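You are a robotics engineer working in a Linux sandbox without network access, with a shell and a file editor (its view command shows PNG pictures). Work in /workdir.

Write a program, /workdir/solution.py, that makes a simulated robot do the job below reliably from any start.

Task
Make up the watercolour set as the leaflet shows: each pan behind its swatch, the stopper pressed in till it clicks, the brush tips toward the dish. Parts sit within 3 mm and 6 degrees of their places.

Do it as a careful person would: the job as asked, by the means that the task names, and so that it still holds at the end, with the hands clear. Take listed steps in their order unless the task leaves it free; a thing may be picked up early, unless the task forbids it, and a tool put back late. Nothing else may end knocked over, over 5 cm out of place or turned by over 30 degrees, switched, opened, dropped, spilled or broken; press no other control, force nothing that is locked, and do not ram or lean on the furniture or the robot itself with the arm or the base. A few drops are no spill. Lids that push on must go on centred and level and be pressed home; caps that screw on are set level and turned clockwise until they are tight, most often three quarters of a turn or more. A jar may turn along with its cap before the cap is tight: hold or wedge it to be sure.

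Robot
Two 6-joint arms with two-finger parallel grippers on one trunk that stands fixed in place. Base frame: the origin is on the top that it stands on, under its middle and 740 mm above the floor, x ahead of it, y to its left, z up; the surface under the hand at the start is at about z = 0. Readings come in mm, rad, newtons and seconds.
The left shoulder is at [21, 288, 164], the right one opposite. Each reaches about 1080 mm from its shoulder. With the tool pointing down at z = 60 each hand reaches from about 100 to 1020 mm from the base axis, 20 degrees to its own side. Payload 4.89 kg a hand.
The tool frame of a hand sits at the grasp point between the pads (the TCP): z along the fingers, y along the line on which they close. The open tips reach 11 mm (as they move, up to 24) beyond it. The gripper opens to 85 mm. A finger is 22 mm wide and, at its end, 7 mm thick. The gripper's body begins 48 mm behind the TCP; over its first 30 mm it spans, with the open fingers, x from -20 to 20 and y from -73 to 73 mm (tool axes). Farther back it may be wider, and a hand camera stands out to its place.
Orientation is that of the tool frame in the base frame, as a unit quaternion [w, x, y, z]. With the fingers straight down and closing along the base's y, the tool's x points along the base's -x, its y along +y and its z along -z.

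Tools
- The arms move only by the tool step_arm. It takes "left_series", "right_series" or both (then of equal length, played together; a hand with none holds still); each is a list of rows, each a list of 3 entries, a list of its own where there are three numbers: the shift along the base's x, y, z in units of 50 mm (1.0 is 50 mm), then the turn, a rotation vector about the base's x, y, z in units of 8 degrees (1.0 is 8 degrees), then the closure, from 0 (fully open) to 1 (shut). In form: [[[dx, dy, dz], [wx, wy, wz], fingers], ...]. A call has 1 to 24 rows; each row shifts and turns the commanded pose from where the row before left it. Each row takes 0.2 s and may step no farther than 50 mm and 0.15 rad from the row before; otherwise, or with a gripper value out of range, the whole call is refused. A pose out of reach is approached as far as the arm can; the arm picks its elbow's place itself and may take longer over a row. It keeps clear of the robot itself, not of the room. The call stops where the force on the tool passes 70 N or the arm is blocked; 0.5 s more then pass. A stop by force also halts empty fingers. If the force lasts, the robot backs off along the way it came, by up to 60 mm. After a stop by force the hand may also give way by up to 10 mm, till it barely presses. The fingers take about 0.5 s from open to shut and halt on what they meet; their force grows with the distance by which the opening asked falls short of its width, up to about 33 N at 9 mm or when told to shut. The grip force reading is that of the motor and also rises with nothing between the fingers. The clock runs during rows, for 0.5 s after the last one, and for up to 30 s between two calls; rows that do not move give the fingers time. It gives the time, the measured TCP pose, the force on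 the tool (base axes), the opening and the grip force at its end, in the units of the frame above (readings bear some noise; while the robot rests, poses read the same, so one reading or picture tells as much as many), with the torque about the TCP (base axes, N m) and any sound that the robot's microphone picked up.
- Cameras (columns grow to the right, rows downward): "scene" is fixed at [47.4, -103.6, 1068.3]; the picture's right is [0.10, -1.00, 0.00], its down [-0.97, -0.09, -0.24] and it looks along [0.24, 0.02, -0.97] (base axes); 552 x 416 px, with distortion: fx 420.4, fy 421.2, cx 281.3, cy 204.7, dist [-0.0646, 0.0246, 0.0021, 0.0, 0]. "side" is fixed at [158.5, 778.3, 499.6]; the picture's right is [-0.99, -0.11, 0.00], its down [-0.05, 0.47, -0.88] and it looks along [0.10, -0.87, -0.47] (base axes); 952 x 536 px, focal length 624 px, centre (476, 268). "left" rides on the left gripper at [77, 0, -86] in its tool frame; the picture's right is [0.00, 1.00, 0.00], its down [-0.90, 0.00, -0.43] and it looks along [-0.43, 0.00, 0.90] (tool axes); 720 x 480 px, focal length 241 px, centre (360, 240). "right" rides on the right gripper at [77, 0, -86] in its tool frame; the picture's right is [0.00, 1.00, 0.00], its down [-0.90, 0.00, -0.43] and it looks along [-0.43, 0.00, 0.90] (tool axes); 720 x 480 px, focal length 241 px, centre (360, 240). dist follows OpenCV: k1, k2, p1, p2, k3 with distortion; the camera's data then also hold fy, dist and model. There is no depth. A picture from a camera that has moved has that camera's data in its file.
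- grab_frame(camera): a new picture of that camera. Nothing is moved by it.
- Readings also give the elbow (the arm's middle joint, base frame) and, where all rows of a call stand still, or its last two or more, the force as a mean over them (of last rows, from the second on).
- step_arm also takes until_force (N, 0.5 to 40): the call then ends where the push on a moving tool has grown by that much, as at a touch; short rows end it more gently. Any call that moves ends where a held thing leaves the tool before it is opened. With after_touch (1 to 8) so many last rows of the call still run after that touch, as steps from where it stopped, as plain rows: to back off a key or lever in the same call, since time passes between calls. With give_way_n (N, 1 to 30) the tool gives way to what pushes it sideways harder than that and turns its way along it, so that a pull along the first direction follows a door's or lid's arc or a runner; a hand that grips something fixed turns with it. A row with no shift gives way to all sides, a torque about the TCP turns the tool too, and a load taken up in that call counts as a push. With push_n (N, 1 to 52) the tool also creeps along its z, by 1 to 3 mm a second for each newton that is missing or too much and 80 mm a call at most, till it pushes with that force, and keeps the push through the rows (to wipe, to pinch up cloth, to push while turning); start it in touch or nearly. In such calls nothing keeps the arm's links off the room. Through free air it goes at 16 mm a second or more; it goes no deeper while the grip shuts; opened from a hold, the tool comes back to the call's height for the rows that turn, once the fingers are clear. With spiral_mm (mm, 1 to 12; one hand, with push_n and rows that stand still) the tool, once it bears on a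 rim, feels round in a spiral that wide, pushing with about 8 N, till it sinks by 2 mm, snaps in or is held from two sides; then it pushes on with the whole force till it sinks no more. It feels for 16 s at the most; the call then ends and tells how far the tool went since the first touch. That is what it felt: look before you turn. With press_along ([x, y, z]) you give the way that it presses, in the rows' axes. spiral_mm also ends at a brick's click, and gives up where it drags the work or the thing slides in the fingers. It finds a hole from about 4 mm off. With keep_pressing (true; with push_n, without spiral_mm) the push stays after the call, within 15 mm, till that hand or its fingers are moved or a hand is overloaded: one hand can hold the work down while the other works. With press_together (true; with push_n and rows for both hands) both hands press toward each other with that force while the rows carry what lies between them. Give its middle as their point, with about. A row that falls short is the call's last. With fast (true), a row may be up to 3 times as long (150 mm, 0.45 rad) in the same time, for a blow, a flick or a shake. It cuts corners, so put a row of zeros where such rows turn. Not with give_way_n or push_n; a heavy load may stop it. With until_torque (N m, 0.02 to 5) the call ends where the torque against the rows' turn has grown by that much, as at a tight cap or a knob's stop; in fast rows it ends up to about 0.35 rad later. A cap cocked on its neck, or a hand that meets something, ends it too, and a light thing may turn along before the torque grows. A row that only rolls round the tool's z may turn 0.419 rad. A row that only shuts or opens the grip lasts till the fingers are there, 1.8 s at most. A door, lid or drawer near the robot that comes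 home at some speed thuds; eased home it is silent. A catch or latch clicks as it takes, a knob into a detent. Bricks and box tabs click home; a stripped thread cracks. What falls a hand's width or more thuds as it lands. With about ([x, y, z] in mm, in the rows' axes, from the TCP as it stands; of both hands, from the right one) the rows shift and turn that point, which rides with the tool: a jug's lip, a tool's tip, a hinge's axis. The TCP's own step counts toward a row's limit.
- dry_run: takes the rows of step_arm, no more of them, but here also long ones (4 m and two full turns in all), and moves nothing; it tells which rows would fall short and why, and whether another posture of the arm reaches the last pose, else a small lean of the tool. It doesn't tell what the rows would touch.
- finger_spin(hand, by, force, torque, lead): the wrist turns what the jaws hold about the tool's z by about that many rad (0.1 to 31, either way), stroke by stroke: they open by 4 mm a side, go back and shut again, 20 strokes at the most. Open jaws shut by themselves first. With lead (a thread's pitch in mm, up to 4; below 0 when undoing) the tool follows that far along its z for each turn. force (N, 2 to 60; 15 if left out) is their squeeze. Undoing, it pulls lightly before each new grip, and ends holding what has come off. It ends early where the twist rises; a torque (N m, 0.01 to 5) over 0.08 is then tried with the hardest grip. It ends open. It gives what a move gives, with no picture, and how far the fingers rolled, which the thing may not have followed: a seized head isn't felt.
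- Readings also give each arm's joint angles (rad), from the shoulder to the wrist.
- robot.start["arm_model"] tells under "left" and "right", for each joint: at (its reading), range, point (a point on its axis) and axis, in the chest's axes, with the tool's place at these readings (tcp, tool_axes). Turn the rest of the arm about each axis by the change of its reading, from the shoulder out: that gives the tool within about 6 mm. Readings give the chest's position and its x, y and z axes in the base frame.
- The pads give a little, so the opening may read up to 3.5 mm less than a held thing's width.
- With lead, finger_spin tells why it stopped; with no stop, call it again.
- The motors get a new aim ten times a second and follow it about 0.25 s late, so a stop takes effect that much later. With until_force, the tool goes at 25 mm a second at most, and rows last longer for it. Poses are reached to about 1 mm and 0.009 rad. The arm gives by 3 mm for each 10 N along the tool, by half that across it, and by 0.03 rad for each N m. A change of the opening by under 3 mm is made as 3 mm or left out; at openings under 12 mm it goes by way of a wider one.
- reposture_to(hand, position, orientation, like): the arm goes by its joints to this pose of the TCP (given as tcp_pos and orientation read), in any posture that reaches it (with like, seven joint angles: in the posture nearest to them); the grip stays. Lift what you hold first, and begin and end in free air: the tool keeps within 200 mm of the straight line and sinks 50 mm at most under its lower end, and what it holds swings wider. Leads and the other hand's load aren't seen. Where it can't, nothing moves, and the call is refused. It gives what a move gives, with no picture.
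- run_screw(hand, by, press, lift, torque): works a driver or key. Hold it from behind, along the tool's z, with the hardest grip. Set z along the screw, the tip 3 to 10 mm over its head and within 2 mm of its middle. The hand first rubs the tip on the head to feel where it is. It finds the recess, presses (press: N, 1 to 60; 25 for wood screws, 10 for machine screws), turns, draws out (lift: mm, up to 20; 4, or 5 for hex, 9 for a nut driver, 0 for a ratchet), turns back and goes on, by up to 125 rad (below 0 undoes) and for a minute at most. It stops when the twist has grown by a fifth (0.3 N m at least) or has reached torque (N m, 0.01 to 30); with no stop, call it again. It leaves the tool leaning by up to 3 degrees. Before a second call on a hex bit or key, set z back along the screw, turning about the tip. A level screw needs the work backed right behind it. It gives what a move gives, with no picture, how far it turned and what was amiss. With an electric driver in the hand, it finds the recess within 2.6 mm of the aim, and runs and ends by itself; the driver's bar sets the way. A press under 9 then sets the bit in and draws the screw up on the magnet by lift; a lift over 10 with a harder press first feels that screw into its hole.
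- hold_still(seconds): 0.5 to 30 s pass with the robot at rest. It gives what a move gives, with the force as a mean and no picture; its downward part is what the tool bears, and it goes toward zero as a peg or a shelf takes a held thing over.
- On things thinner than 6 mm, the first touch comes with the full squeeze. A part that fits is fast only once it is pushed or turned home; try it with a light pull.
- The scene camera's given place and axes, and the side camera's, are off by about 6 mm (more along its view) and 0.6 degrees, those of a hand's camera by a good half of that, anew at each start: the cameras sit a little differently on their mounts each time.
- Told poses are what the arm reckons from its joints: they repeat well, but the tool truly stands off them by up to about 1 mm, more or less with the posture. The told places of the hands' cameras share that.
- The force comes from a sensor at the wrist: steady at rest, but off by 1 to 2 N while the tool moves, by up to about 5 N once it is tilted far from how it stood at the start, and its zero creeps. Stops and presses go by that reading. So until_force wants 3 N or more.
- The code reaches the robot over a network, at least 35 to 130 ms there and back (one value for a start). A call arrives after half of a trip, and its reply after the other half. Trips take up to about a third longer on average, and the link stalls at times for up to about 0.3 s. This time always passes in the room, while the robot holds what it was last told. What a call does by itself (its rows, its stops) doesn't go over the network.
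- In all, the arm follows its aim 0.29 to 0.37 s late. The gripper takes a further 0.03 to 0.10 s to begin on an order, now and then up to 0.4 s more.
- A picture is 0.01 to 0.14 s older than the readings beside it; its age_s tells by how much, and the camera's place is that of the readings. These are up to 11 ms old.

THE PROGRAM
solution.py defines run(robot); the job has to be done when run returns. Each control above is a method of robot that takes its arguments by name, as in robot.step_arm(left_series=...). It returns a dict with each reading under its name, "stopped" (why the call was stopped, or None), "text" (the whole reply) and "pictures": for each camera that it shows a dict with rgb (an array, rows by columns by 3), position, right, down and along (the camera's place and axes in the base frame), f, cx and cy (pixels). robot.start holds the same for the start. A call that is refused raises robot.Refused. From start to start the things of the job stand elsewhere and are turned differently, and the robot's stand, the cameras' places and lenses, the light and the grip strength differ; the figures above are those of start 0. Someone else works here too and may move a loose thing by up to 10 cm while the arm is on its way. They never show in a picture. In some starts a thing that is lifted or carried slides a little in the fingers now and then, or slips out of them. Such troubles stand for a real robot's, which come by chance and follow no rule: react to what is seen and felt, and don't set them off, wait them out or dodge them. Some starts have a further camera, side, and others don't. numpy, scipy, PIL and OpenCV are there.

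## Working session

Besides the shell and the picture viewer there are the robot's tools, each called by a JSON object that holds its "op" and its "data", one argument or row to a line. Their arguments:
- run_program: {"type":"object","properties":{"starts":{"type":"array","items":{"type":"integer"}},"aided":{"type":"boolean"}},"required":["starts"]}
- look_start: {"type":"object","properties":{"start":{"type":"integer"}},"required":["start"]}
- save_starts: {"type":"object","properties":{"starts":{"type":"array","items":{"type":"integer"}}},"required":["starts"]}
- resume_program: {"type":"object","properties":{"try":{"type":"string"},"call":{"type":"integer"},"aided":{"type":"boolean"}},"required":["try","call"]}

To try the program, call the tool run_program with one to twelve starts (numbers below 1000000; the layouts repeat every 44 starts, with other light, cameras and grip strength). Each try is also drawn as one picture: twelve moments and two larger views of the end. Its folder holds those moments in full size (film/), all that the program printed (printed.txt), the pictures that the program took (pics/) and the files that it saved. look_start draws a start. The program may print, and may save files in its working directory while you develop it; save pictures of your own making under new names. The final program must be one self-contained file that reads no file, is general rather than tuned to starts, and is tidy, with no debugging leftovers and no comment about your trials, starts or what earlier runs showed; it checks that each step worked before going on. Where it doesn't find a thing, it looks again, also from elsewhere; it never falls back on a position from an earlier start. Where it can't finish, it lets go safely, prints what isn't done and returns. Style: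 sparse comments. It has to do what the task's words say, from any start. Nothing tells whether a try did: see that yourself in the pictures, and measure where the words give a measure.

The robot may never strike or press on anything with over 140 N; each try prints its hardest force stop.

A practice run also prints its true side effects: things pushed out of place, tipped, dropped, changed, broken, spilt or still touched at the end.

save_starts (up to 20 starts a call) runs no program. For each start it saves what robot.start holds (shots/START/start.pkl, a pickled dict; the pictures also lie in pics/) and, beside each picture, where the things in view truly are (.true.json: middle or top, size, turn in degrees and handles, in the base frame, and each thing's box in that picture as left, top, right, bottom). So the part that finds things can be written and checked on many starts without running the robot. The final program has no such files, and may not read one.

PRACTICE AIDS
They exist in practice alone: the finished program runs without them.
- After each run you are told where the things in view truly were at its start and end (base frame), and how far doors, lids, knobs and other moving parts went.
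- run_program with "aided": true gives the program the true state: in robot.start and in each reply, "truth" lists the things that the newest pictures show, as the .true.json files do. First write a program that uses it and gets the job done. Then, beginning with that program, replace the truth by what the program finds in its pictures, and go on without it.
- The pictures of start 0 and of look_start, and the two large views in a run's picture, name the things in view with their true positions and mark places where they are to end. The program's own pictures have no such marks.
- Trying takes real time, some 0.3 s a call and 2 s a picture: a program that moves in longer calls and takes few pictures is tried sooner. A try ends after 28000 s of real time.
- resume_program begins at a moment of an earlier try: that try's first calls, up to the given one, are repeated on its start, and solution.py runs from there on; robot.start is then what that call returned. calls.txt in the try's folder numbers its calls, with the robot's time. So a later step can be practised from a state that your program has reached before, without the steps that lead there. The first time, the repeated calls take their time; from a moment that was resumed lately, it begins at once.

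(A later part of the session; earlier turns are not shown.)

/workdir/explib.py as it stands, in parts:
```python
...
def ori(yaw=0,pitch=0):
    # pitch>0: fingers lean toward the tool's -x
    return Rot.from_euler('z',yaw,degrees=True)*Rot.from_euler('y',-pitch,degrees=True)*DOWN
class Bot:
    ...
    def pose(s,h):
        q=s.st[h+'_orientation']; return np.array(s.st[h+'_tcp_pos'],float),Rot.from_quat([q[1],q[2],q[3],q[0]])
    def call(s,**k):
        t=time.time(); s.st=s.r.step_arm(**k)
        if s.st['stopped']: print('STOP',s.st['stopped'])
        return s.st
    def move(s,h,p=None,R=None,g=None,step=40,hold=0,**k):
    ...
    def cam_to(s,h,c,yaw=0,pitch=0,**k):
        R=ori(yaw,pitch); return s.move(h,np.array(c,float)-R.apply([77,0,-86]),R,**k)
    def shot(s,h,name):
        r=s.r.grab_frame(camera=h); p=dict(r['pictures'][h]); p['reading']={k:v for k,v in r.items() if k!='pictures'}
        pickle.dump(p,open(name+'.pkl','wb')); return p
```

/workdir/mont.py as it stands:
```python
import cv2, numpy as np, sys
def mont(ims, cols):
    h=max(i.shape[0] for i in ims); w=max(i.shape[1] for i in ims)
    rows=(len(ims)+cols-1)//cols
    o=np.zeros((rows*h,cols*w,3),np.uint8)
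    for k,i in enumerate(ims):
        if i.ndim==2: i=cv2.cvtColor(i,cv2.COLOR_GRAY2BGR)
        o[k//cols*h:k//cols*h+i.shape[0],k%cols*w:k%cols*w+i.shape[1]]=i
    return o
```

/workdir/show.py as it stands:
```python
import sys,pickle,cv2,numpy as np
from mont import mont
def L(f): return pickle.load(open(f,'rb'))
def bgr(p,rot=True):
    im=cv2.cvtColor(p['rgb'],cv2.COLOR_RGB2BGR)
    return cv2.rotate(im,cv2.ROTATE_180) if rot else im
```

View /workdir/v/m.png

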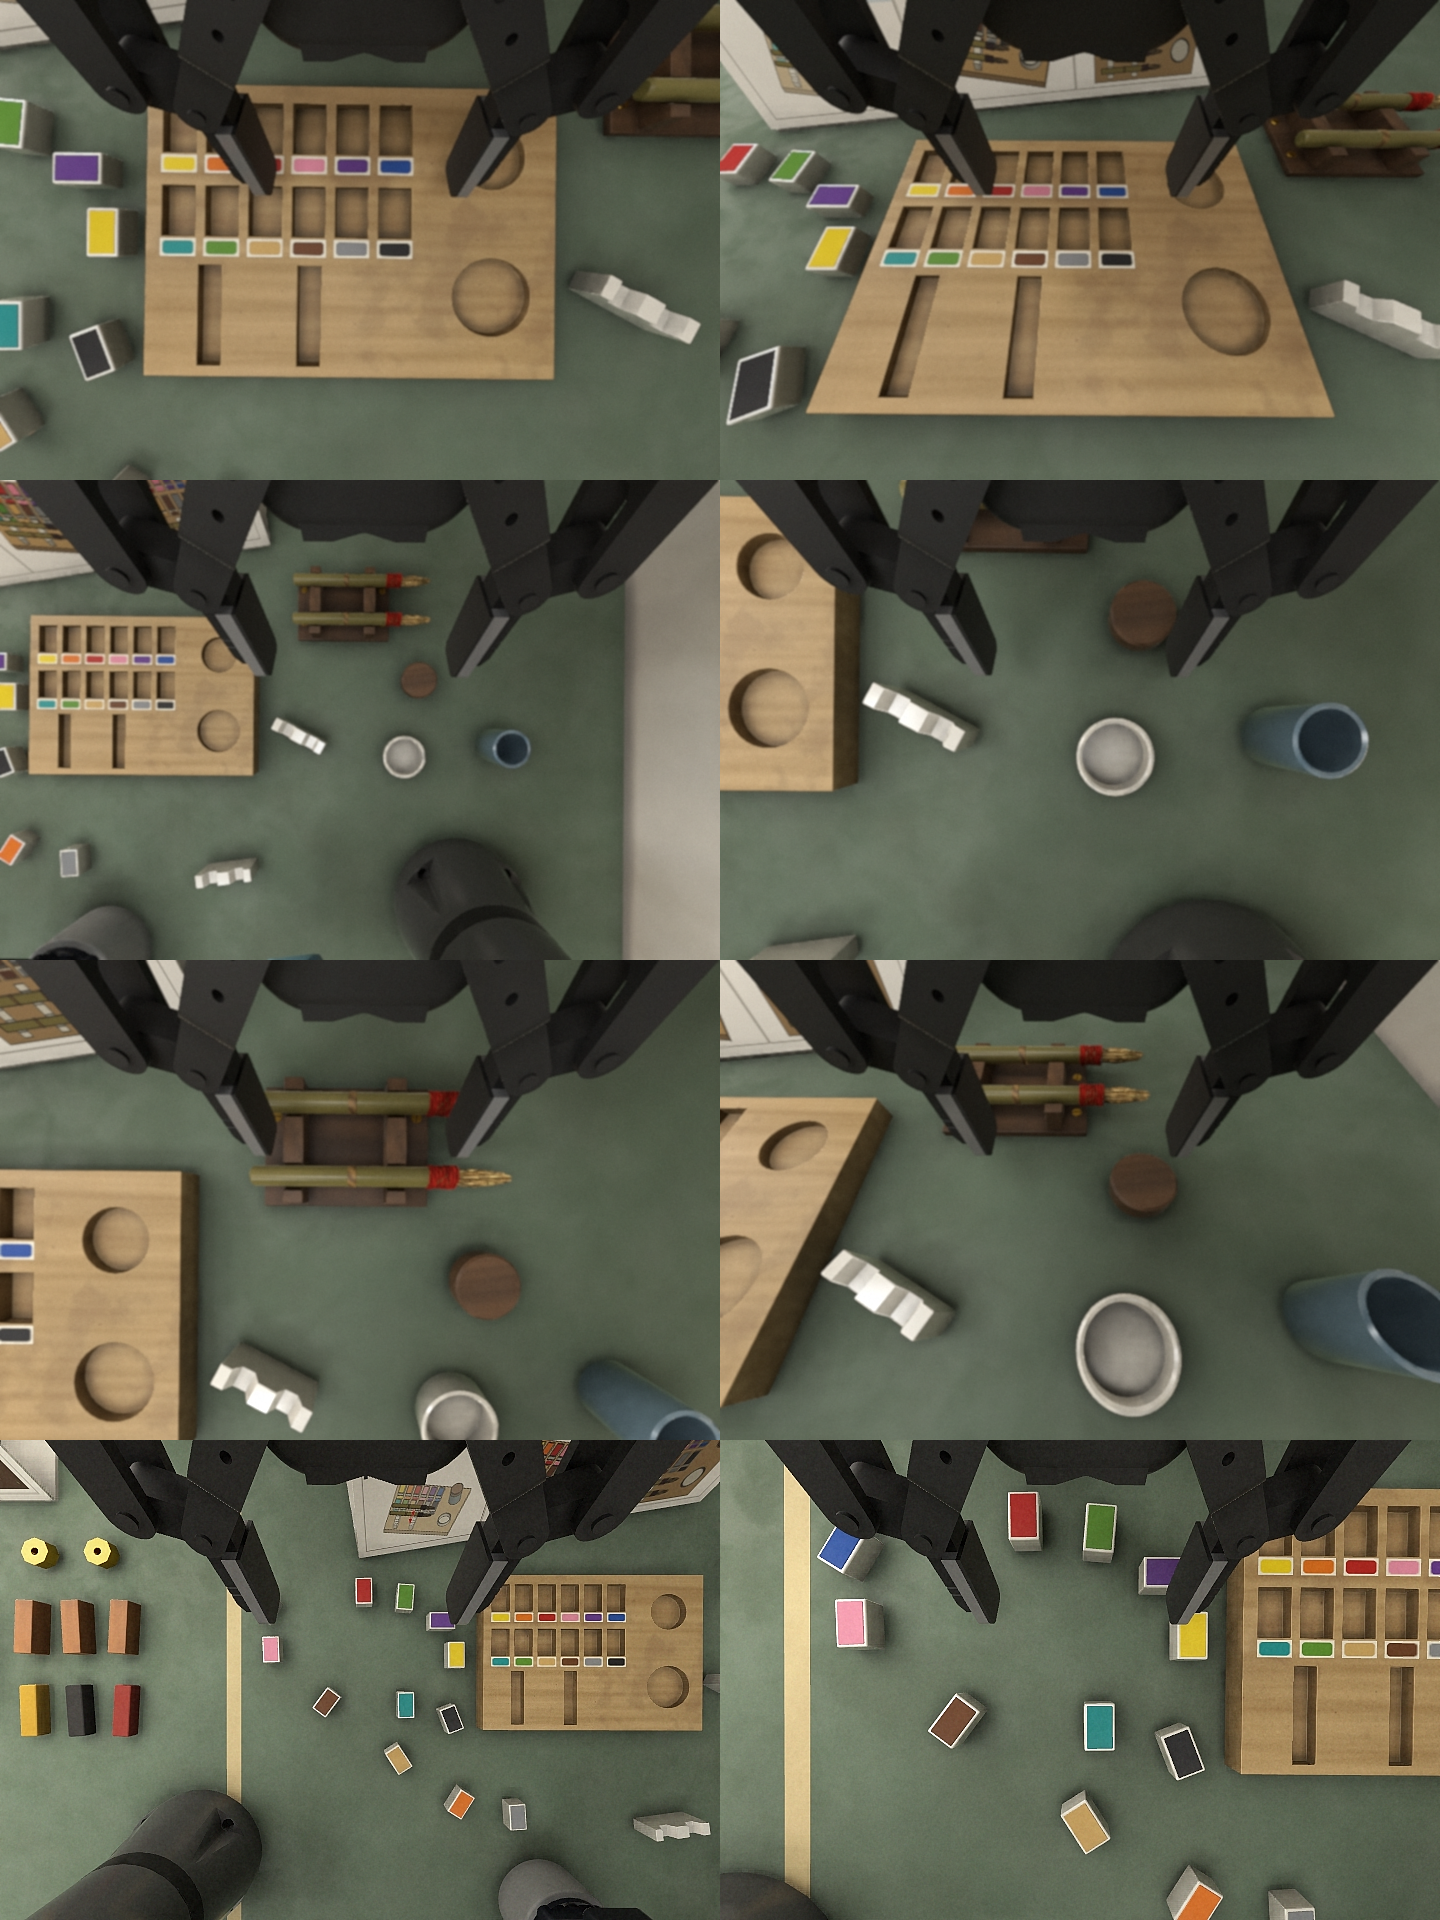

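View /workdir/runs/003_start0/film.png

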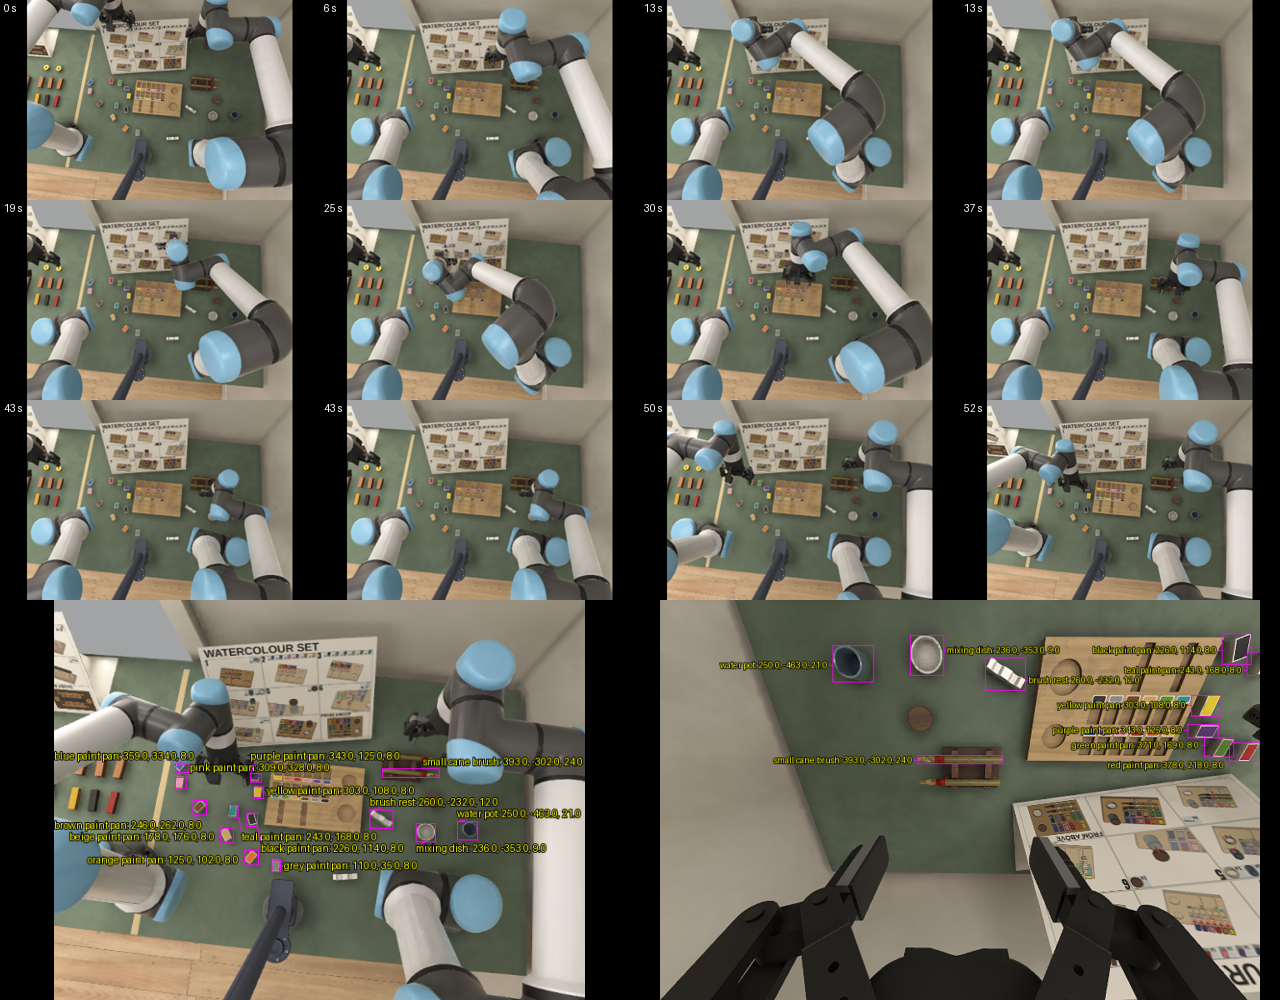

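```bash
cd /workdir; cat > exp2.py <<'E'
def run(robot):
    b=Bot(robot)
    b.move('left',[400,250,330],ori(),hold=2)
    b.move('right',[330,-420,420],ori(),hold=2)
    TL=np.array([583,244.5,263.7]);TR=np.array([639,-167,264.5]);BL=np.array([427,220,7.5]);BR=np.array([493,-192.7,6])
    n=np.array([-0.84,-0.13,0.52])
    def pt(a,c): return (TL*(1-a)+TR*a)*(1-c)+(BL*(1-a)+BR*a)*c
    b.move('left',[400,-100,330],ori())
    k=0
    for a,c,dist,pitch in [(0.82,0.72,140,33),(0.82,0.74,135,33),(0.81,0.76,135,33),(0.82,0.66,122,15),(0.83,0.68,122,15),(0.5,0.66,122,15),(0.5,0.72,135,33),(0.18,0.72,135,33),(0.5,0.45,135,33),(0.82,0.45,135,33)]:
        b.cam_to('left',pt(a,c)+n*dist,8.5,pitch,hold=2); b.shot('left',f'leaf{k}'); k+=1
    b.cam_to('left',[300,-55,300],0,-25.5,hold=2); b.shot('left','tray0')
    k=1
    for c,yaw,pitch in [([330,-55,200],0,-25.5),([350,-10,140],0,-25.5),([350,-130,140],0,-25.5),([260,-130,140],0,-25.5),([260,-10,140],0,-25.5),([250,-55,160],0,0),
                        ([300,-130,170],90,0),([300,-50,140],90,0),([300,-50,260],90,0),([300,20,170],-90,0),([300,-70,140],-90,0),([300,-55,260],-90,0),([330,-55,260],-160,0),([330,-55,260],-80,0),([300,-55,260],0,0)]:
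        b.cam_to('left',c,yaw,pitch,hold=2); b.shot('left',f'tray{k}'); k+=1
    k=0
    for c,yaw,pitch in [([260,-232,160],0,-25.5),([200,-210,125],-28,0),([190,-200,135],-28,10),([300,-160,135],-110,0),([315,-300,135],-90,0),([260,-330,145],-90,0),([400,-300,160],0,-25.5),([340,-300,140],0,0),([410,-220,150],-90,0)]:
        b.cam_to('left',c,yaw,pitch,hold=2); b.shot('left',f'parts{k}'); k+=1
    b.move('left',[300,-200,250],ori(-45))
    b.cam_to('left',[220,0,330],0,-40,hold=2); b.shot('left','mast0')
    b.move('left',[250,250,200],ori(0),hold=2)
    for g in [0,0.25,0.45,0.55,0.65,0.75,0.85,1]:
        b.move('left',g=g,hold=3); b.shot('left',f'grip{int(g*100)}')
    b.move('left',[250,250,100],ori(90),g=0.5,hold=2)
    for d in [[0,0,0],[0,0,0],[0.3,0,0],[0.3,0,0],[0.3,0,0],[1,0,0],[0,1,0],[0,-0.5,0],[0,0,-1],[0,0,-5],[0,0,-5],[0,0,-5],[0,0,-20],[0,0,20],[0,0,0],[0,0,0]]:
        p0,R0=b.pose('left')
        b.call(left_series=[[list(np.array(d)/50),[0,0,0],0.5]])
        p1,R1=b.pose('left')
        print(d,p1,p1-p0,np.degrees((R1*R0.inv()).as_rotvec()),b.st['t'],b.st['left_joint angles'])
E
cat explib.py exp2.py > solution.py
```

```text
(no output)
```

{"op": "run_program", "data": {
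  "starts": [0]
}}

```text
start 0: the program ran to its end; ended at 129 s after 111 calls; force stops 0; side effects: none; picture: runs/004_start0/film.png
truly, at the start (base frame, mm): yellow paint pan middle [303.0, 108.0, 8.0], turned -90.0 degrees; orange paint pan middle [125.0, 102.0, 8.0], turned -122.0 degrees; red paint pan middle [378.0, 218.0, 8.0], turned -89.0 degrees; pink paint pan middle [309.0, 328.0, 8.0], turned -88.0 degrees; purple paint pan middle [343.0, 125.0, 8.0], turned -180.0 degrees; blue paint pan middle [359.0, 334.0, 8.0], turned -121.0 degrees; teal paint pan middle [243.0, 168.0, 8.0], turned -89.0 degrees; green paint pan middle [371.0, 169.0, 8.0], turned -94.0 degrees; beige paint pan middle [178.0, 176.0, 8.0], turned -57.0 degrees; brown paint pan middle [246.0, 262.0, 8.0], turned -127.0 degrees; grey paint pan middle [110.0, 35.0, 8.0], turned -86.0 degrees; black paint pan middle [226.0, 114.0, 8.0], turned -68.0 degrees; mixing dish middle [236.0, -353.0, 9.0], turned -178.0 degrees; water pot middle [250.0, -463.0, 21.0], turned 8.0 degrees; brush rest middle [260.0, -232.0, 12.0], turned -28.0 degrees; small cane brush middle [393.0, -302.0, 24.0], turned -90.0 degrees
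truly, at the end (base frame, mm): yellow paint pan middle [305.0, 150.0, 8.0], turned -104.0 degrees; orange paint pan middle [117.0, 140.0, 8.0], turned -79.0 degrees; red paint pan middle [378.0, 218.0, 8.0], turned -89.0 degrees; pink paint pan middle [309.0, 328.0, 8.0], turned -88.0 degrees; purple paint pan middle [343.0, 125.0, 8.0], turned -180.0 degrees; blue paint pan middle [359.0, 334.0, 8.0], turned -121.0 degrees; teal paint pan middle [243.0, 168.0, 8.0], turned -89.0 degrees; green paint pan middle [371.0, 169.0, 8.0], turned -94.0 degrees; beige paint pan middle [178.0, 176.0, 8.0], turned -57.0 degrees; brown paint pan middle [246.0, 262.0, 8.0], turned -127.0 degrees; grey paint pan middle [104.0, 56.0, 8.0], turned -29.0 degrees; black paint pan middle [227.0, 147.0, 8.0], turned -87.0 degrees; mixing dish middle [236.0, -353.0, 9.0], turned -178.0 degrees; water pot middle [250.0, -463.0, 21.0], turned 8.0 degrees; brush rest middle [252.0, -265.0, 12.0], turned -31.0 degrees; small cane brush middle [393.0, -302.0, 24.0], turned -90.0 degrees
.   0.  -0.1] [0. 0. 0.] t 100.3 pics [] F [-0.1, 0.1, -0.3] open 47.2 0.0
left to [250.  249.9 199. ] err [0. 0. 0.] [0. 0. 0.] t 102.2 pics [] F [-0.1, 0.3, -0.4] open 38.4 0.1
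left to [250.  249.9 199. ] err [0. 0. 0.] [0. 0. 0.] t 104.1 pics [] F [0.0, 0.1, -0.6] open 29.2 0.1
left to [250.  249.9 199. ] err [0. 0. 0.] [0. 0. 0.] t 106.0 pics [] F [0.0, 0.2, -0.4] open 21.2 0.1
left to [250.  249.9 199. ] err [0. 0. 0.] [0. 0. 0.] t 107.9 pics [] F [0.1, 0.2, -0.6] open 12.4 0.2
left to [250.  249.9 199. ] err [0. 0. 0.] [0. 0. 0.] t 109.8 pics [] F [0.0, 0.2, -0.3] open 0.0 24.6
left to [250. 250. 100.] err [0.6 0.4 1.3] [ 0.16 -0.16  0.16] t 113.6 pics [] F [0.0, 0.1, 0.1] open 43.2 0.0
[0, 0, 0] [250.6 250.4 101.3] [0. 0. 0.] [0. 0. 0.] 114.5 [0.18, -0.581, 0.0, 2.618, 2.04, 1.576, 1.752]
[0, 0, 0] [250.6 250.4 101.3] [0. 0. 0.] [0. 0. 0.] 115.5 [0.18, -0.581, 0.0, 2.618, 2.04, 1.576, 1.752]
[0.3, 0, 0] [250.6 250.4 101.3] [0. 0. 0.] [0. 0. 0.] 116.5 [0.18, -0.581, 0.0, 2.618, 2.04, 1.574, 1.752]
[0.3, 0, 0] [250.6 250.4 101.3] [0. 0. 0.] [0. 0. 0.] 117.5 [0.18, -0.581, 0.0, 2.618, 2.04, 1.576, 1.752]
[0.3, 0, 0] [251.3 250.5 101.3] [0.7 0.1 0. ] [0. 0. 0.] 118.5 [0.178, -0.578, 0.0, 2.616, 2.042, 1.576, 1.752]
[1, 0, 0] [252.1 250.3 101.5] [ 0.8 -0.2  0.2] [0. 0. 0.] 119.5 [0.178, -0.574, 0.0, 2.616, 2.044, 1.576, 1.751]
[0, 1, 0] [252.1 251.6 101.2] [ 0.   1.3 -0.3] [0. 0. 0.] 120.5 [0.173, -0.578, 0.0, 2.618, 2.042, 1.574, 1.747]
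[0, -0.5, 0] [252.2 250.8 101.3] [ 0.1 -0.8  0.1] [0. 0. 0.] 121.5 [0.176, -0.576, 0.0, 2.616, 2.044, 1.576, 1.751]
[0, 0, -1] [252.1 250.9 100.1] [-0.1  0.1 -1.2] [0. 0. 0.] 122.5 [0.176, -0.574, 0.0, 2.62, 2.047, 1.576, 1.751]
[0, 0, -5] [252.2 250.8  95.3] [ 0.1 -0.1 -4.8] [0. 0. 0.] 123.5 [0.176, -0.562, 0.0, 2.628, 2.07, 1.576, 1.751]
[0, 0, -5] [252.  250.7  90.4] [-0.2 -0.1 -4.9] [0. 0. 0.] 124.5 [0.176, -0.552, 0.0, 2.639, 2.091, 1.576, 1.751]
[0, 0, -5] [252.2 250.8  84.9] [ 0.2  0.1 -5.5] [0. 0. 0.] 125.5 [0.176, -0.538, 0.0, 2.651, 2.115, 1.576, 1.751]
[0, 0, -20] [252.  250.8  65.6] [ -0.2   0.  -19.3] [0. 0. 0.] 126.4 [0.176, -0.482, 0.0, 2.69, 2.21, 1.576, 1.751]
[0, 0, 20] [251.8 250.8  85.2] [-0.2  0.  19.6] [-0.    0.16  0.  ] 127.4 [0.175, -0.538, 0.0, 2.649, 2.112, 1.574, 1.747]
[0, 0, 0] [251.9 250.9  85.1] [ 0.1  0.1 -0.1] [-0.08  0.08  0.  ] 128.4 [0.173, -0.536, 0.0, 2.648, 2.11, 1.573, 1.747]
[0, 0, 0] [251.9 250.9  85.1] [0. 0. 0.] [0. 0. 0.] 129.4 [0.173, -0.536, 0.0, 2.648, 2.11, 1.573, 1.747]
```

```bash
cd /workdir; python3 -c "
from show import *
D='runs/004_start0/'
ims=[]
for k in ['tray0','tray1','tray6','tray7','tray9','tray12','tray13','tray15','mast0']:
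    p=L(D+k+'.pkl'); im=bgr(p); cv2.putText(im,k+' %.0f'%p['reading']['t'],(5,25),0,0.8,(0,0,255),2); ims.append(im)
cv2.imwrite('v/m.png',cv2.resize(mont(ims,3),None,fx=0.8,fy=0.8,interpolation=cv2.INTER_AREA))
"; grep -n "left to" runs/004_start0/printed.txt | cut -c1-120 | sed -n 1,42p
```

```text
1:left to [400. 250. 330.] err [ 0.  -0.3 -0.5] [0. 0. 0.] t 2.2 pics [] F [0.8, -0.6, 0.5] open 85.2 0.2
3:left to [ 400. -100.  330.] err [-0.1  0.9  0.6] [0.23 0.   0.  ] t 7.6 pics [] F [0.2, 0.0, -0.1] open 85.2 0.0
4:left to [ 515.1  -113.01  121.15] err [-0.5  -0.19  0.15] [-0.29 -0.11 -0.22] t 10.0 pics [] F [-0.5, -0.1, 0.0] open 
5:left to [ 516.34 -112.87  113.38] err [ 0.36 -0.23  0.22] [-0.04  0.02  0.1 ] t 11.5 pics [] F [-0.1, -0.1, -0.2] open
6:left to [ 512.75 -109.26  108.23] err [-0.25  0.56 -0.13] [-0.04  0.02  0.1 ] t 13.0 pics [] F [-0.6, 0.0, 0.5] open 8
7:left to [ 524.47 -111.33   94.32] err [ 0.23 -0.67  0.88] [ 0.25  0.27 -0.02] t 14.9 pics [] F [-0.9, 0.3, 0.7] open 8
8:left to [ 522.14 -115.96   89.15] err [-0.44  0.46 -0.25] [-0.16 -0.35 -0.08] t 16.4 pics [] F [0.1, 0.5, 1.5] open 85
9:left to [504.43  20.61  94.55] err [ 0.77 -0.61 -0.35] [ 0.03  0.14 -0.05] t 18.6 pics [] F [-0.1, -0.1, -0.8] open 85
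10:left to [499.07  19.6  118.82] err [-0.67  0.4  -0.22] [-0.07  0.27 -0.26] t 20.5 pics [] F [-0.3, 0.6, 0.0] open 85.
11:left to [478.85 151.55 119.09] err [-0.15  0.15 -0.39] [-0.15 -0.35  0.18] t 22.6 pics [] F [-0.2, 0.9, -0.6] open 85
12:left to [539.84  26.37 188.3 ] err [ 0.96 -0.07 -0.1 ] [0.09 0.17 0.02] t 24.7 pics [] F [0.0, 0.7, -0.4] open 85.2 0
13:left to [ 559.2  -105.48  188.23] err [-0.7   0.28  0.07] [0.1  0.14 0.03] t 26.8 pics [] F [-0.6, 0.6, -0.3] open 85
14:left to [332.48 -55.   189.23] err [ 0.32 -0.2   0.17] [-0.11 -0.54  0.03] t 29.8 pics [] F [0.3, -0.3, -0.2] open 85
15:left to [362.48 -55.    89.23] err [-0.48  0.6  -0.43] [-0.11  0.15  0.03] t 31.7 pics [] F [0.2, -0.8, -0.1] open 85
16:left to [382.48 -10.    29.23] err [-0.08 -0.2   2.87] [-0.2   0.15  0.16] t 33.4 pics [] F [-2.5, -3.1, 7.5] open 85
17:left to [ 382.48 -130.     29.23] err [1.72 2.2  2.17] [ 1.11 -0.21  0.22] t 35.3 pics [] F [-0.1, 8.0, 15.2] open 86
18:left to [ 292.48 -130.     29.23] err [ 3.02 -3.    1.87] [-0.83 -0.54 -0.05] t 37.2 pics [] F [6.6, 1.3, 17.9] open 
19:left to [292.48 -10.    29.23] err [-1.78 -3.2   1.87] [-1.55  0.4  -0.12] t 39.3 pics [] F [-0.2, -9.5, 25.7] open 8
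21:left to [327. -55.  74.] err [-11.7  14.5 -19. ] [1.38 6.65 0.46] t 40.8 pics [] F [0.5, 0.2, -0.1] open 85.2 0.0
22:left to [300. -53.  84.] err [-0.3  0.6  0. ] [-0.24 -0.08  0.16] t 44.5 pics [] F [0.0, -0.4, 0.2] open 85.2 0.0
23:left to [300.  27.  54.] err [ 0.  -0.1 -0.3] [ 0.16 -0.    0.  ] t 46.4 pics [] F [0.1, -0.4, 0.3] open 85.2 0.1
24:left to [300.  27. 174.] err [-0.3 -0.2  0.3] [ 0.16 -0.    0.  ] t 48.5 pics [] F [0.4, -0.7, 0.1] open 85.2 0.0
25:left to [300. -57.  84.] err [0.3 1.  0.7] [ 0.41 -0.24 -0.49] t 55.2 pics [] F [-0.1, 0.0, 0.3] open 85.2 0.1
26:left to [ 300. -147.   54.] err [0.  0.1 0. ] [-0.16  0.32 -0.16] t 57.2 pics [] F [0.2, 0.2, -0.7] open 85.2 0.0
27:left to [ 300. -132.  174.] err [-0.8  0.   0.1] [ 0.08 -0.24  0.4 ] t 59.3 pics [] F [0.3, 0.0, 0.2] open 85.2 0.0
28:left to [257.64 -81.34 174.  ] err [ 0.36 -0.26 -0.5 ] [-0.02  0.11 -0.08] t 62.4 pics [] F [1.0, -0.1, -0.4] open 85
29:left to [ 343.37 -130.83  174.  ] err [0.13 0.33 1.  ] [0.   0.   0.14] t 65.7 pics [] F [-0.9, 0.3, -0.1] open 85.2 
30:left to [377. -55. 174.] err [-0.1 -0.6  0.3] [-0.11  0.   -0.23] t 69.0 pics [] F [0.2, -0.5, -0.6] open 85.2 0.1
31:left to [ 292.48 -232.     49.23] err [-0.48 -0.1  -0.03] [ 0.25 -0.32  0.06] t 71.5 pics [] F [0.3, -0.3, 0.2] open 
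32:left to [ 267.99 -246.15   39.  ] err [0.61 0.35 0.9 ] [ 0.08  0.33 -0.13] t 73.8 pics [] F [-0.2, 0.3, 0.2] open 85.
33:left to [ 270.14 -242.61   63.68] err [-0.24 -0.39 -0.28] [-0.11  0.1   0.33] t 75.6 pics [] F [-0.1, -0.2, -0.3] ope
34:left to [ 273.66 -232.36   49.  ] err [ -3.66 -10.54  14.2 ] [-10.23  -3.66  80.59] t 76.7 pics [] F [0.1, 0.3, -0.7]
35:left to [ 315. -377.   49.] err [-45.  134.1  14.2] [-9.11 -5.19 60.76] t 77.8 pics [] F [0.0, 0.3, -0.7] open 85.2 0
36:left to [ 260. -407.   59.] err [ 10.  164.1   4.2] [-9.11 -5.19 60.76] t 78.9 pics [] F [0.0, 0.2, -0.6] open 85.2 0
37:left to [ 432.48 -300.     49.23] err [ 0.42  0.2  -0.73] [ 0.04 -0.07 -0.36] t 81.4 pics [] F [-0.1, -0.4, -0.3] ope
38:left to [ 417. -300.   54.] err [-0.2  0.8  0.8] [-0.23  0.    0.11] t 83.5 pics [] F [-0.1, -0.2, 0.1] open 85.2 0.1
39:left to [ 410. -297.   64.] err [-0.5 -0.6  0.2] [ 0.   -0.32 -0.08] t 87.3 pics [] F [-0.3, -0.5, 0.0] open 85.2 0.0
40:left to [ 300. -200.  250.] err [ 0.5  0.6 -0.2] [-0.11  0.04  0.08] t 89.4 pics [] F [0.4, -0.5, -0.1] open 85.2 0.0
41:left to [223.71   0.   214.63] err [-0.51 -0.6   0.67] [ 0.11  0.24 -0.04] t 92.2 pics [] F [0.3, -0.1, -0.9] open 85
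42:left to [250. 250. 200.] err [ 0.  -0.1 -0.9] [-0.11  0.   -0.23] t 94.9 pics [] F [0.2, 0.2, -0.4] open 85.2 0.2
43:left to [250.  249.9 199.1] err [0. 0. 0.] [0. 0. 0.] t 96.5 pics [] F [-0.2, 0.3, -0.5] open 85.2 0.1
44:left to [250.  249.9 199.1] err [0. 0. 0.] [0. 0. 0.] t 98.4 pics [] F [0.0, 0.2, -0.4] open 64.4 0.1Traceback (most recent call last):
  File "<string>", line 6, in <module>
    p=L(D+k+'.pkl'); im=bgr(p); cv2.putText(im,k+' %.0f'%p['reading']['t'],(5,25),0,0.8,(0,0,255),2); ims.append(im)
                                                         ~~~~~~~~~~~~^^^^^
KeyError: 't'
```

View /workdir/v/m.png

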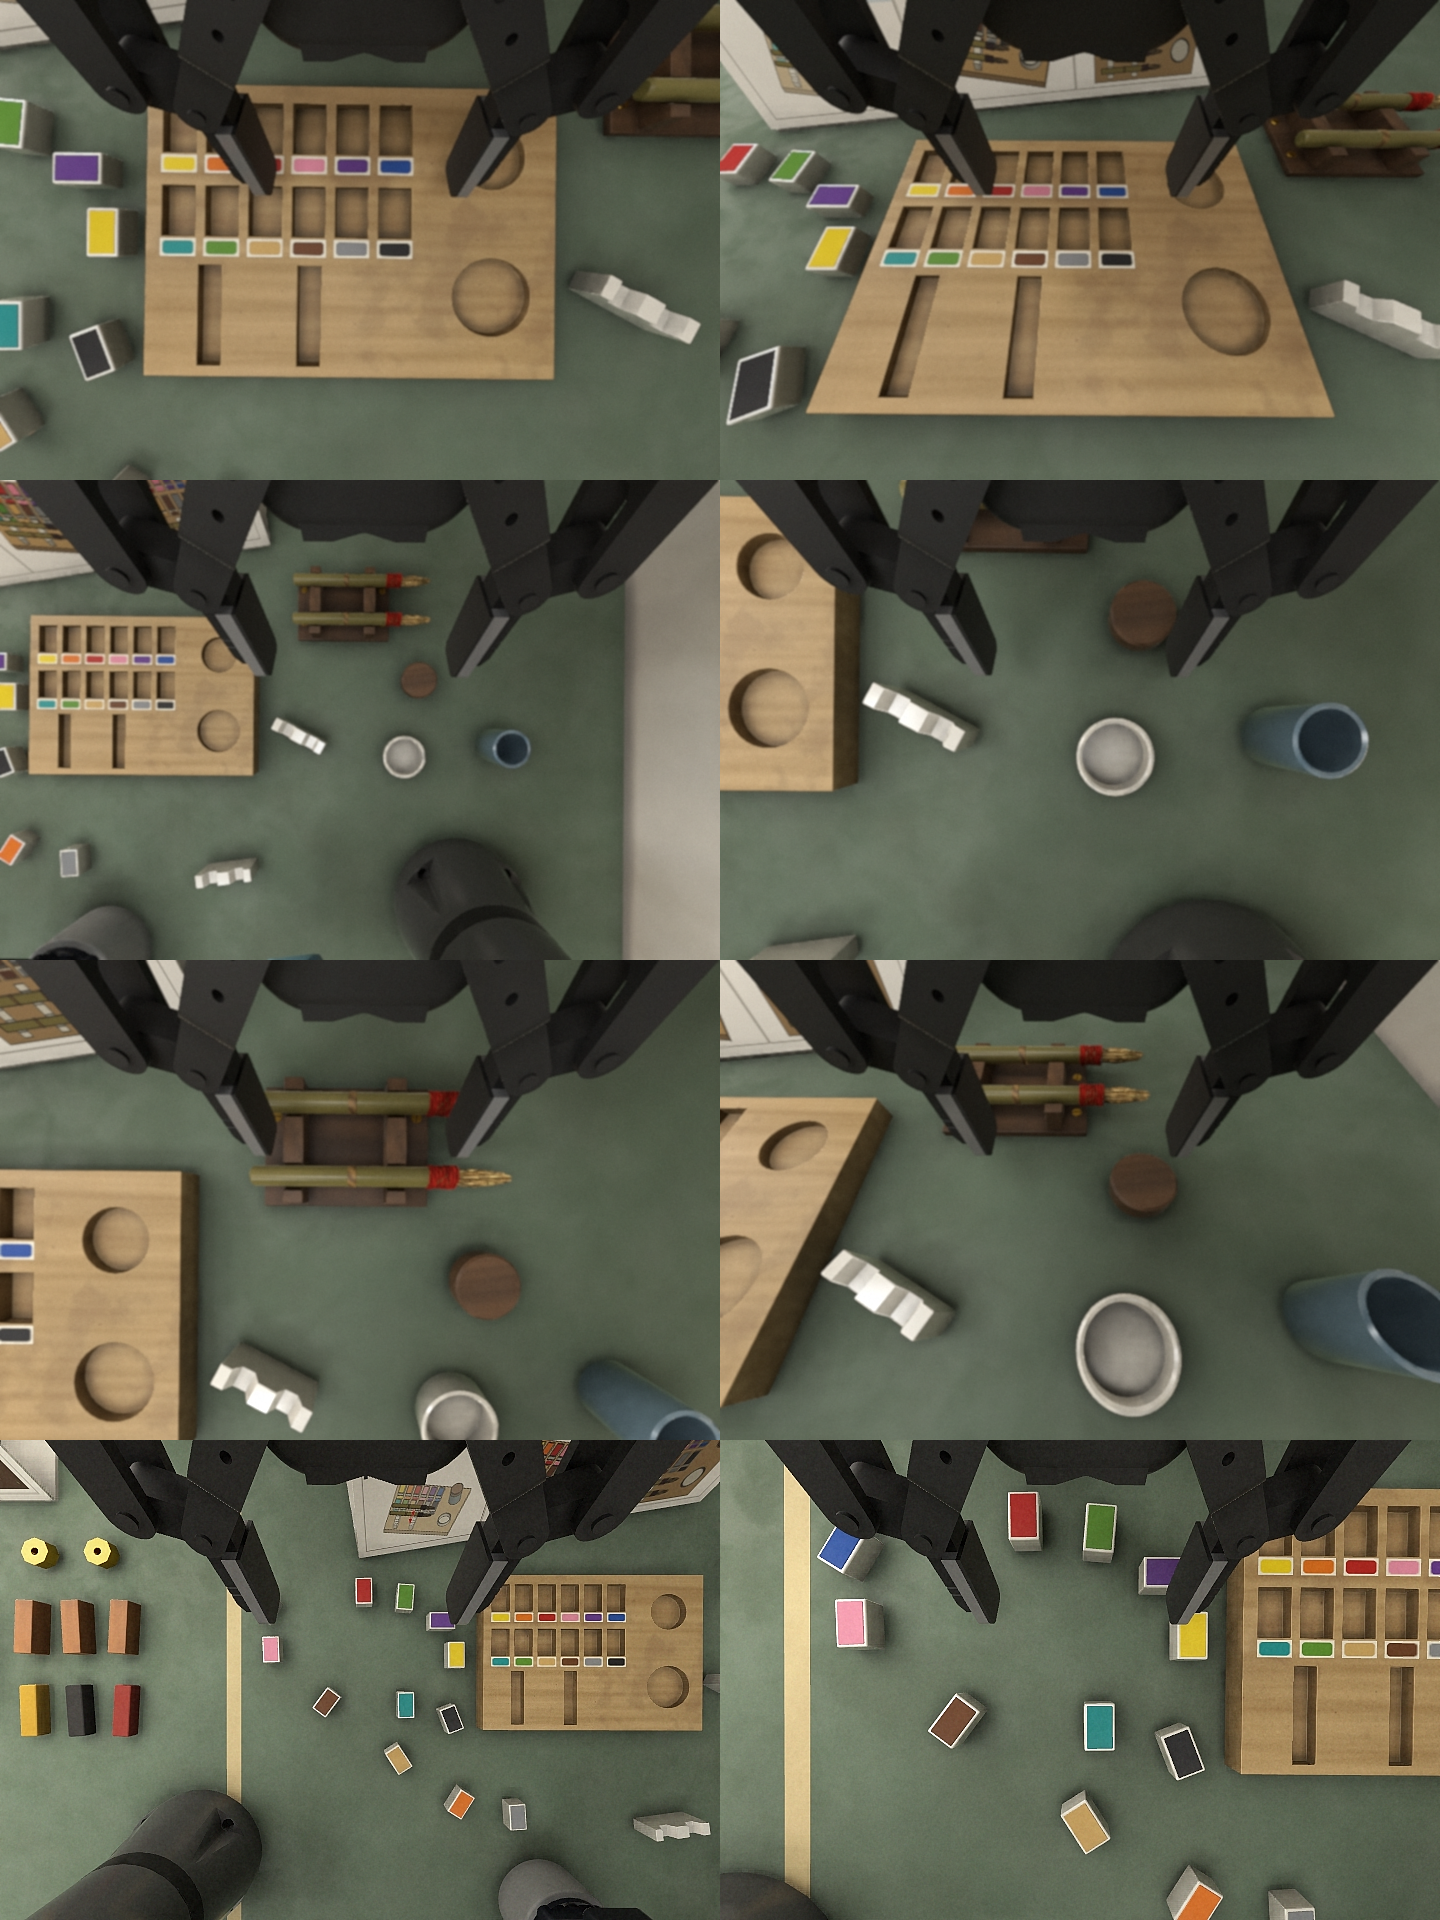

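```bash
cd /workdir; python3 -c "
from show import *
D='runs/004_start0/'
ims=[]
print(L(D+'tray0.pkl')['reading'])
for k in ['tray0','tray1','tray15','tray12','mast0','tray8']:
    p=L(D+k+'.pkl'); im=bgr(p); cv2.putText(im,k,(5,25),0,0.8,(0,0,255),2); ims.append(im)
cv2.imwrite('v/m.png',cv2.resize(mont(ims,3),None,fx=0.75,fy=0.75,interpolation=cv2.INTER_AREA))
"; grep -n STOP runs/004_start0/printed.txt
```

```text
{'stopped': None, 'text': 'taken', 'taken': ''}
20:STOP stopped in row 4 (left hand): the held thing left the tool; the commanded pose is now the measured one
```

View /workdir/v/m.png

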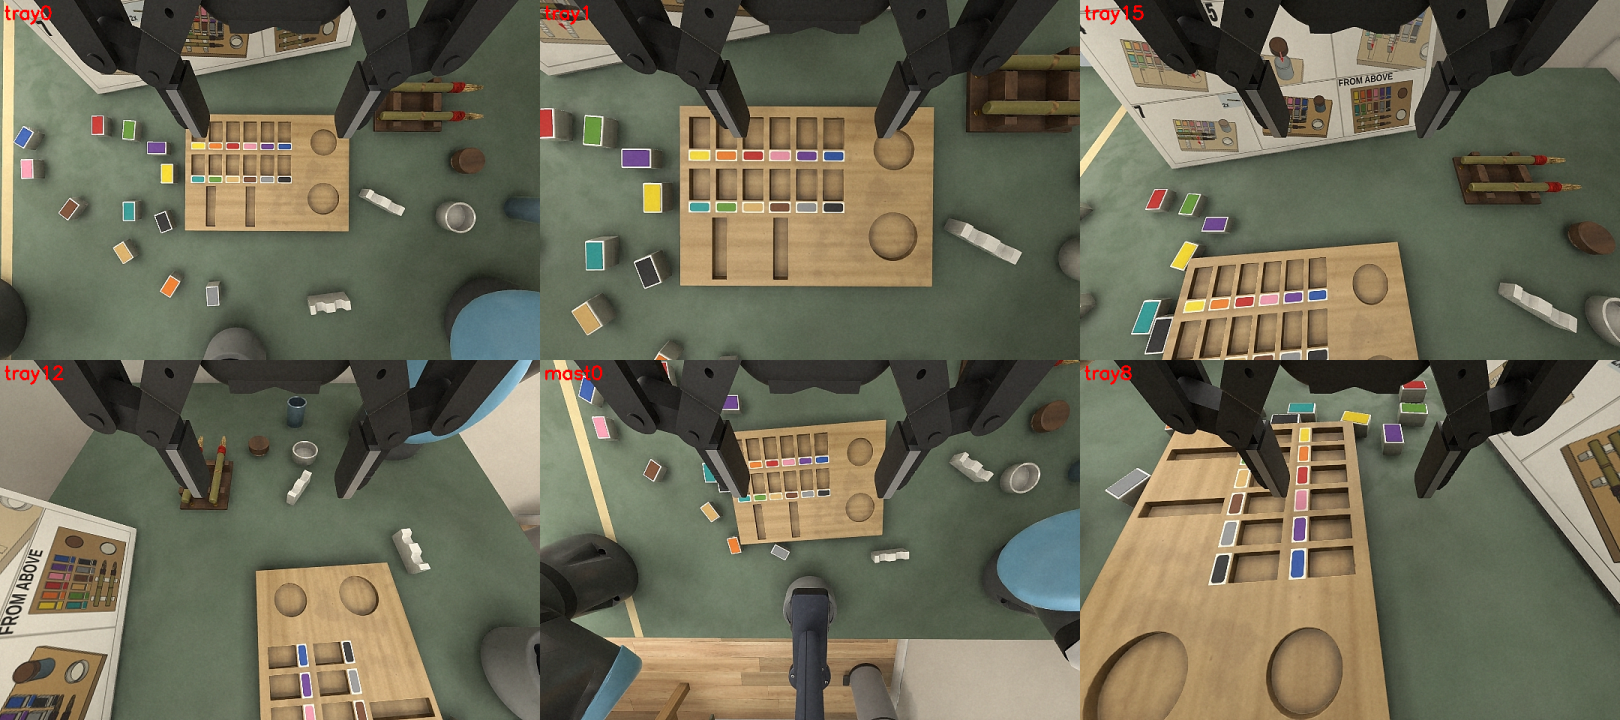

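```bash
cd /workdir; python3 -c "
from show import *
D='runs/004_start0/'
def rect(p,x0,y0,w,h,res):
    TL=np.array([583,244.5,263.7]);TR=np.array([639,-167,264.5]);BL=np.array([427,220,7.5])
    ex=(TR-TL)/np.linalg.norm(TR-TL); ey=BL-TL; ey-=ex*(ey@ex); ey/=np.linalg.norm(ey)
    M=np.array([p['right'],p['down'],p['along']]); K=np.array([[p['f'],0,p['cx']],[0,p['f'],p['cy']],[0,0,1]])
    H=K@M@np.c_[ex*res,ey*res,TL+ex*x0+ey*y0-p['position']]
    return cv2.warpPerspective(bgr(p,False),H,(int(w/res),int(h/res)),flags=cv2.WARP_INVERSE_MAP|cv2.INTER_CUBIC)
ims=[rect(L(D+'leaf4.pkl'),275,205,135,95,0.18),rect(L(D+'leaf5.pkl'),140,205,135,95,0.18),rect(L(D+'leaf7.pkl'),5,205,135,95,0.18),rect(L(D+'leaf8.pkl'),140,115,135,95,0.18)]
cv2.imwrite('v/m.png',mont(ims,2))
"
```

```text
(no output)
```

View /workdir/v/m.png

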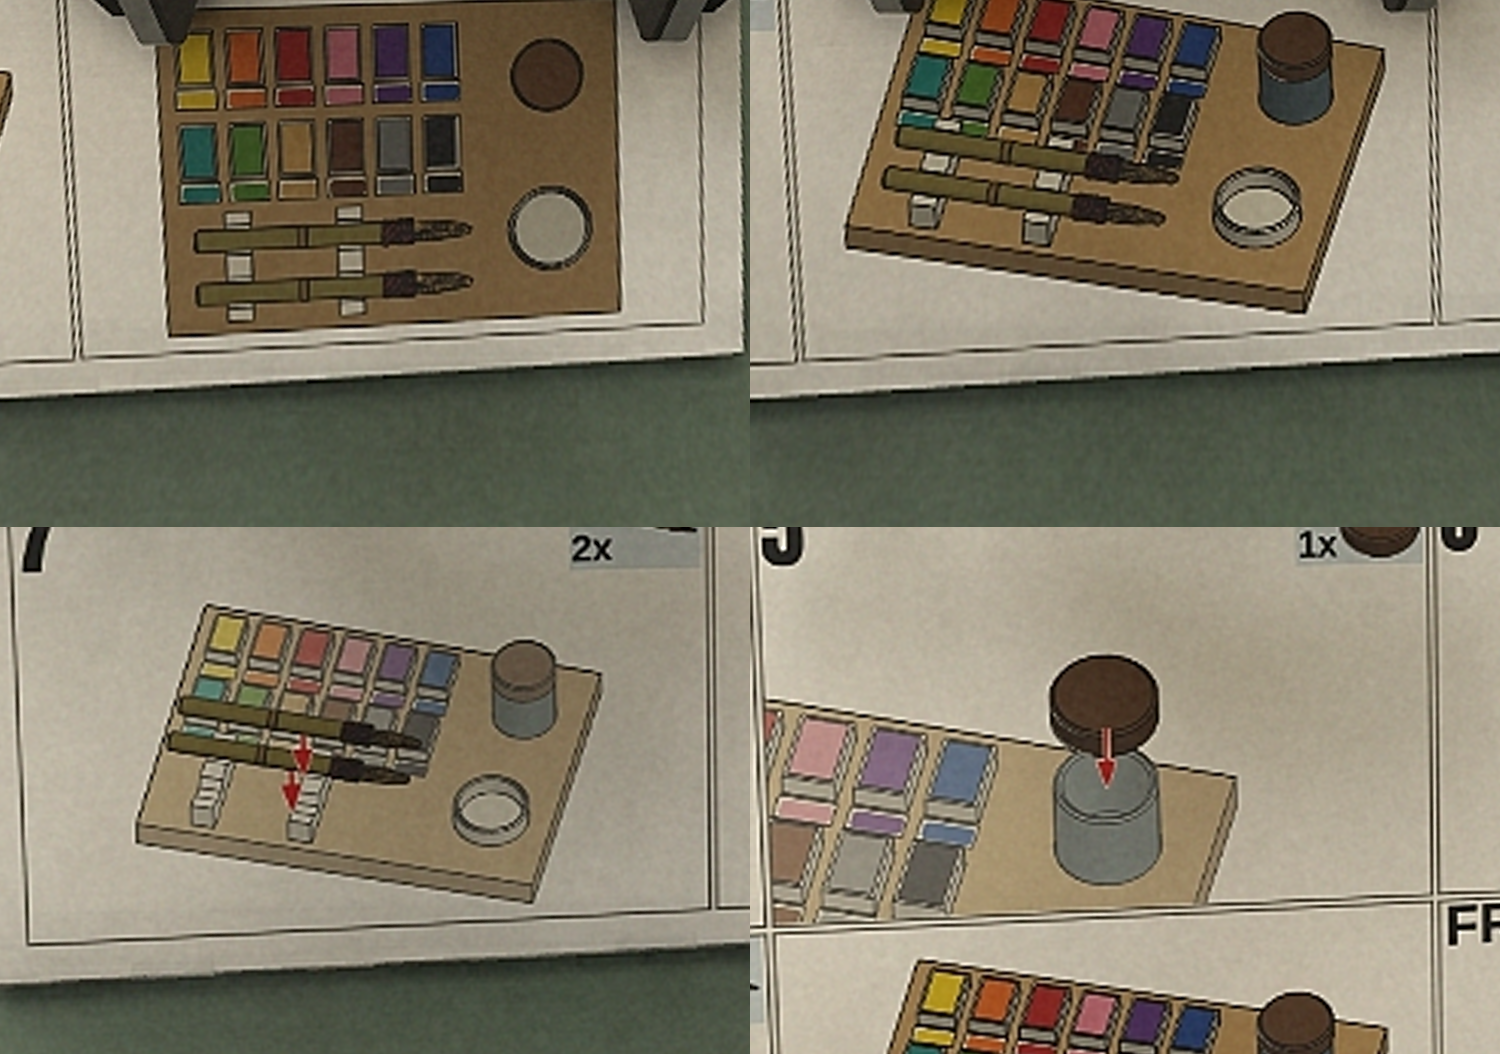

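```bash
cd /workdir; python3 -c "
from show import *
D='runs/004_start0/'
ims=[]
for k in ['parts0','parts1','parts2','parts7','parts6','parts8']:
    p=L(D+k+'.pkl'); im=bgr(p); cv2.putText(im,k,(5,25),0,0.8,(0,0,255),2); ims.append(im)
cv2.imwrite('v/m.png',mont(ims,2))
ims=[]
for k in [0,25,45,55,65,75,85,100]:
    p=L(D+f'grip{k}.pkl'); im=bgr(p,False); cv2.putText(im,str(k),(5,25),0,0.8,(0,0,255),2); ims.append(im[200:])
cv2.imwrite('v/m2.png',cv2.resize(mont(ims,3),None,fx=0.7,fy=0.7,interpolation=cv2.INTER_AREA))
"
```

```text
(no output)
```

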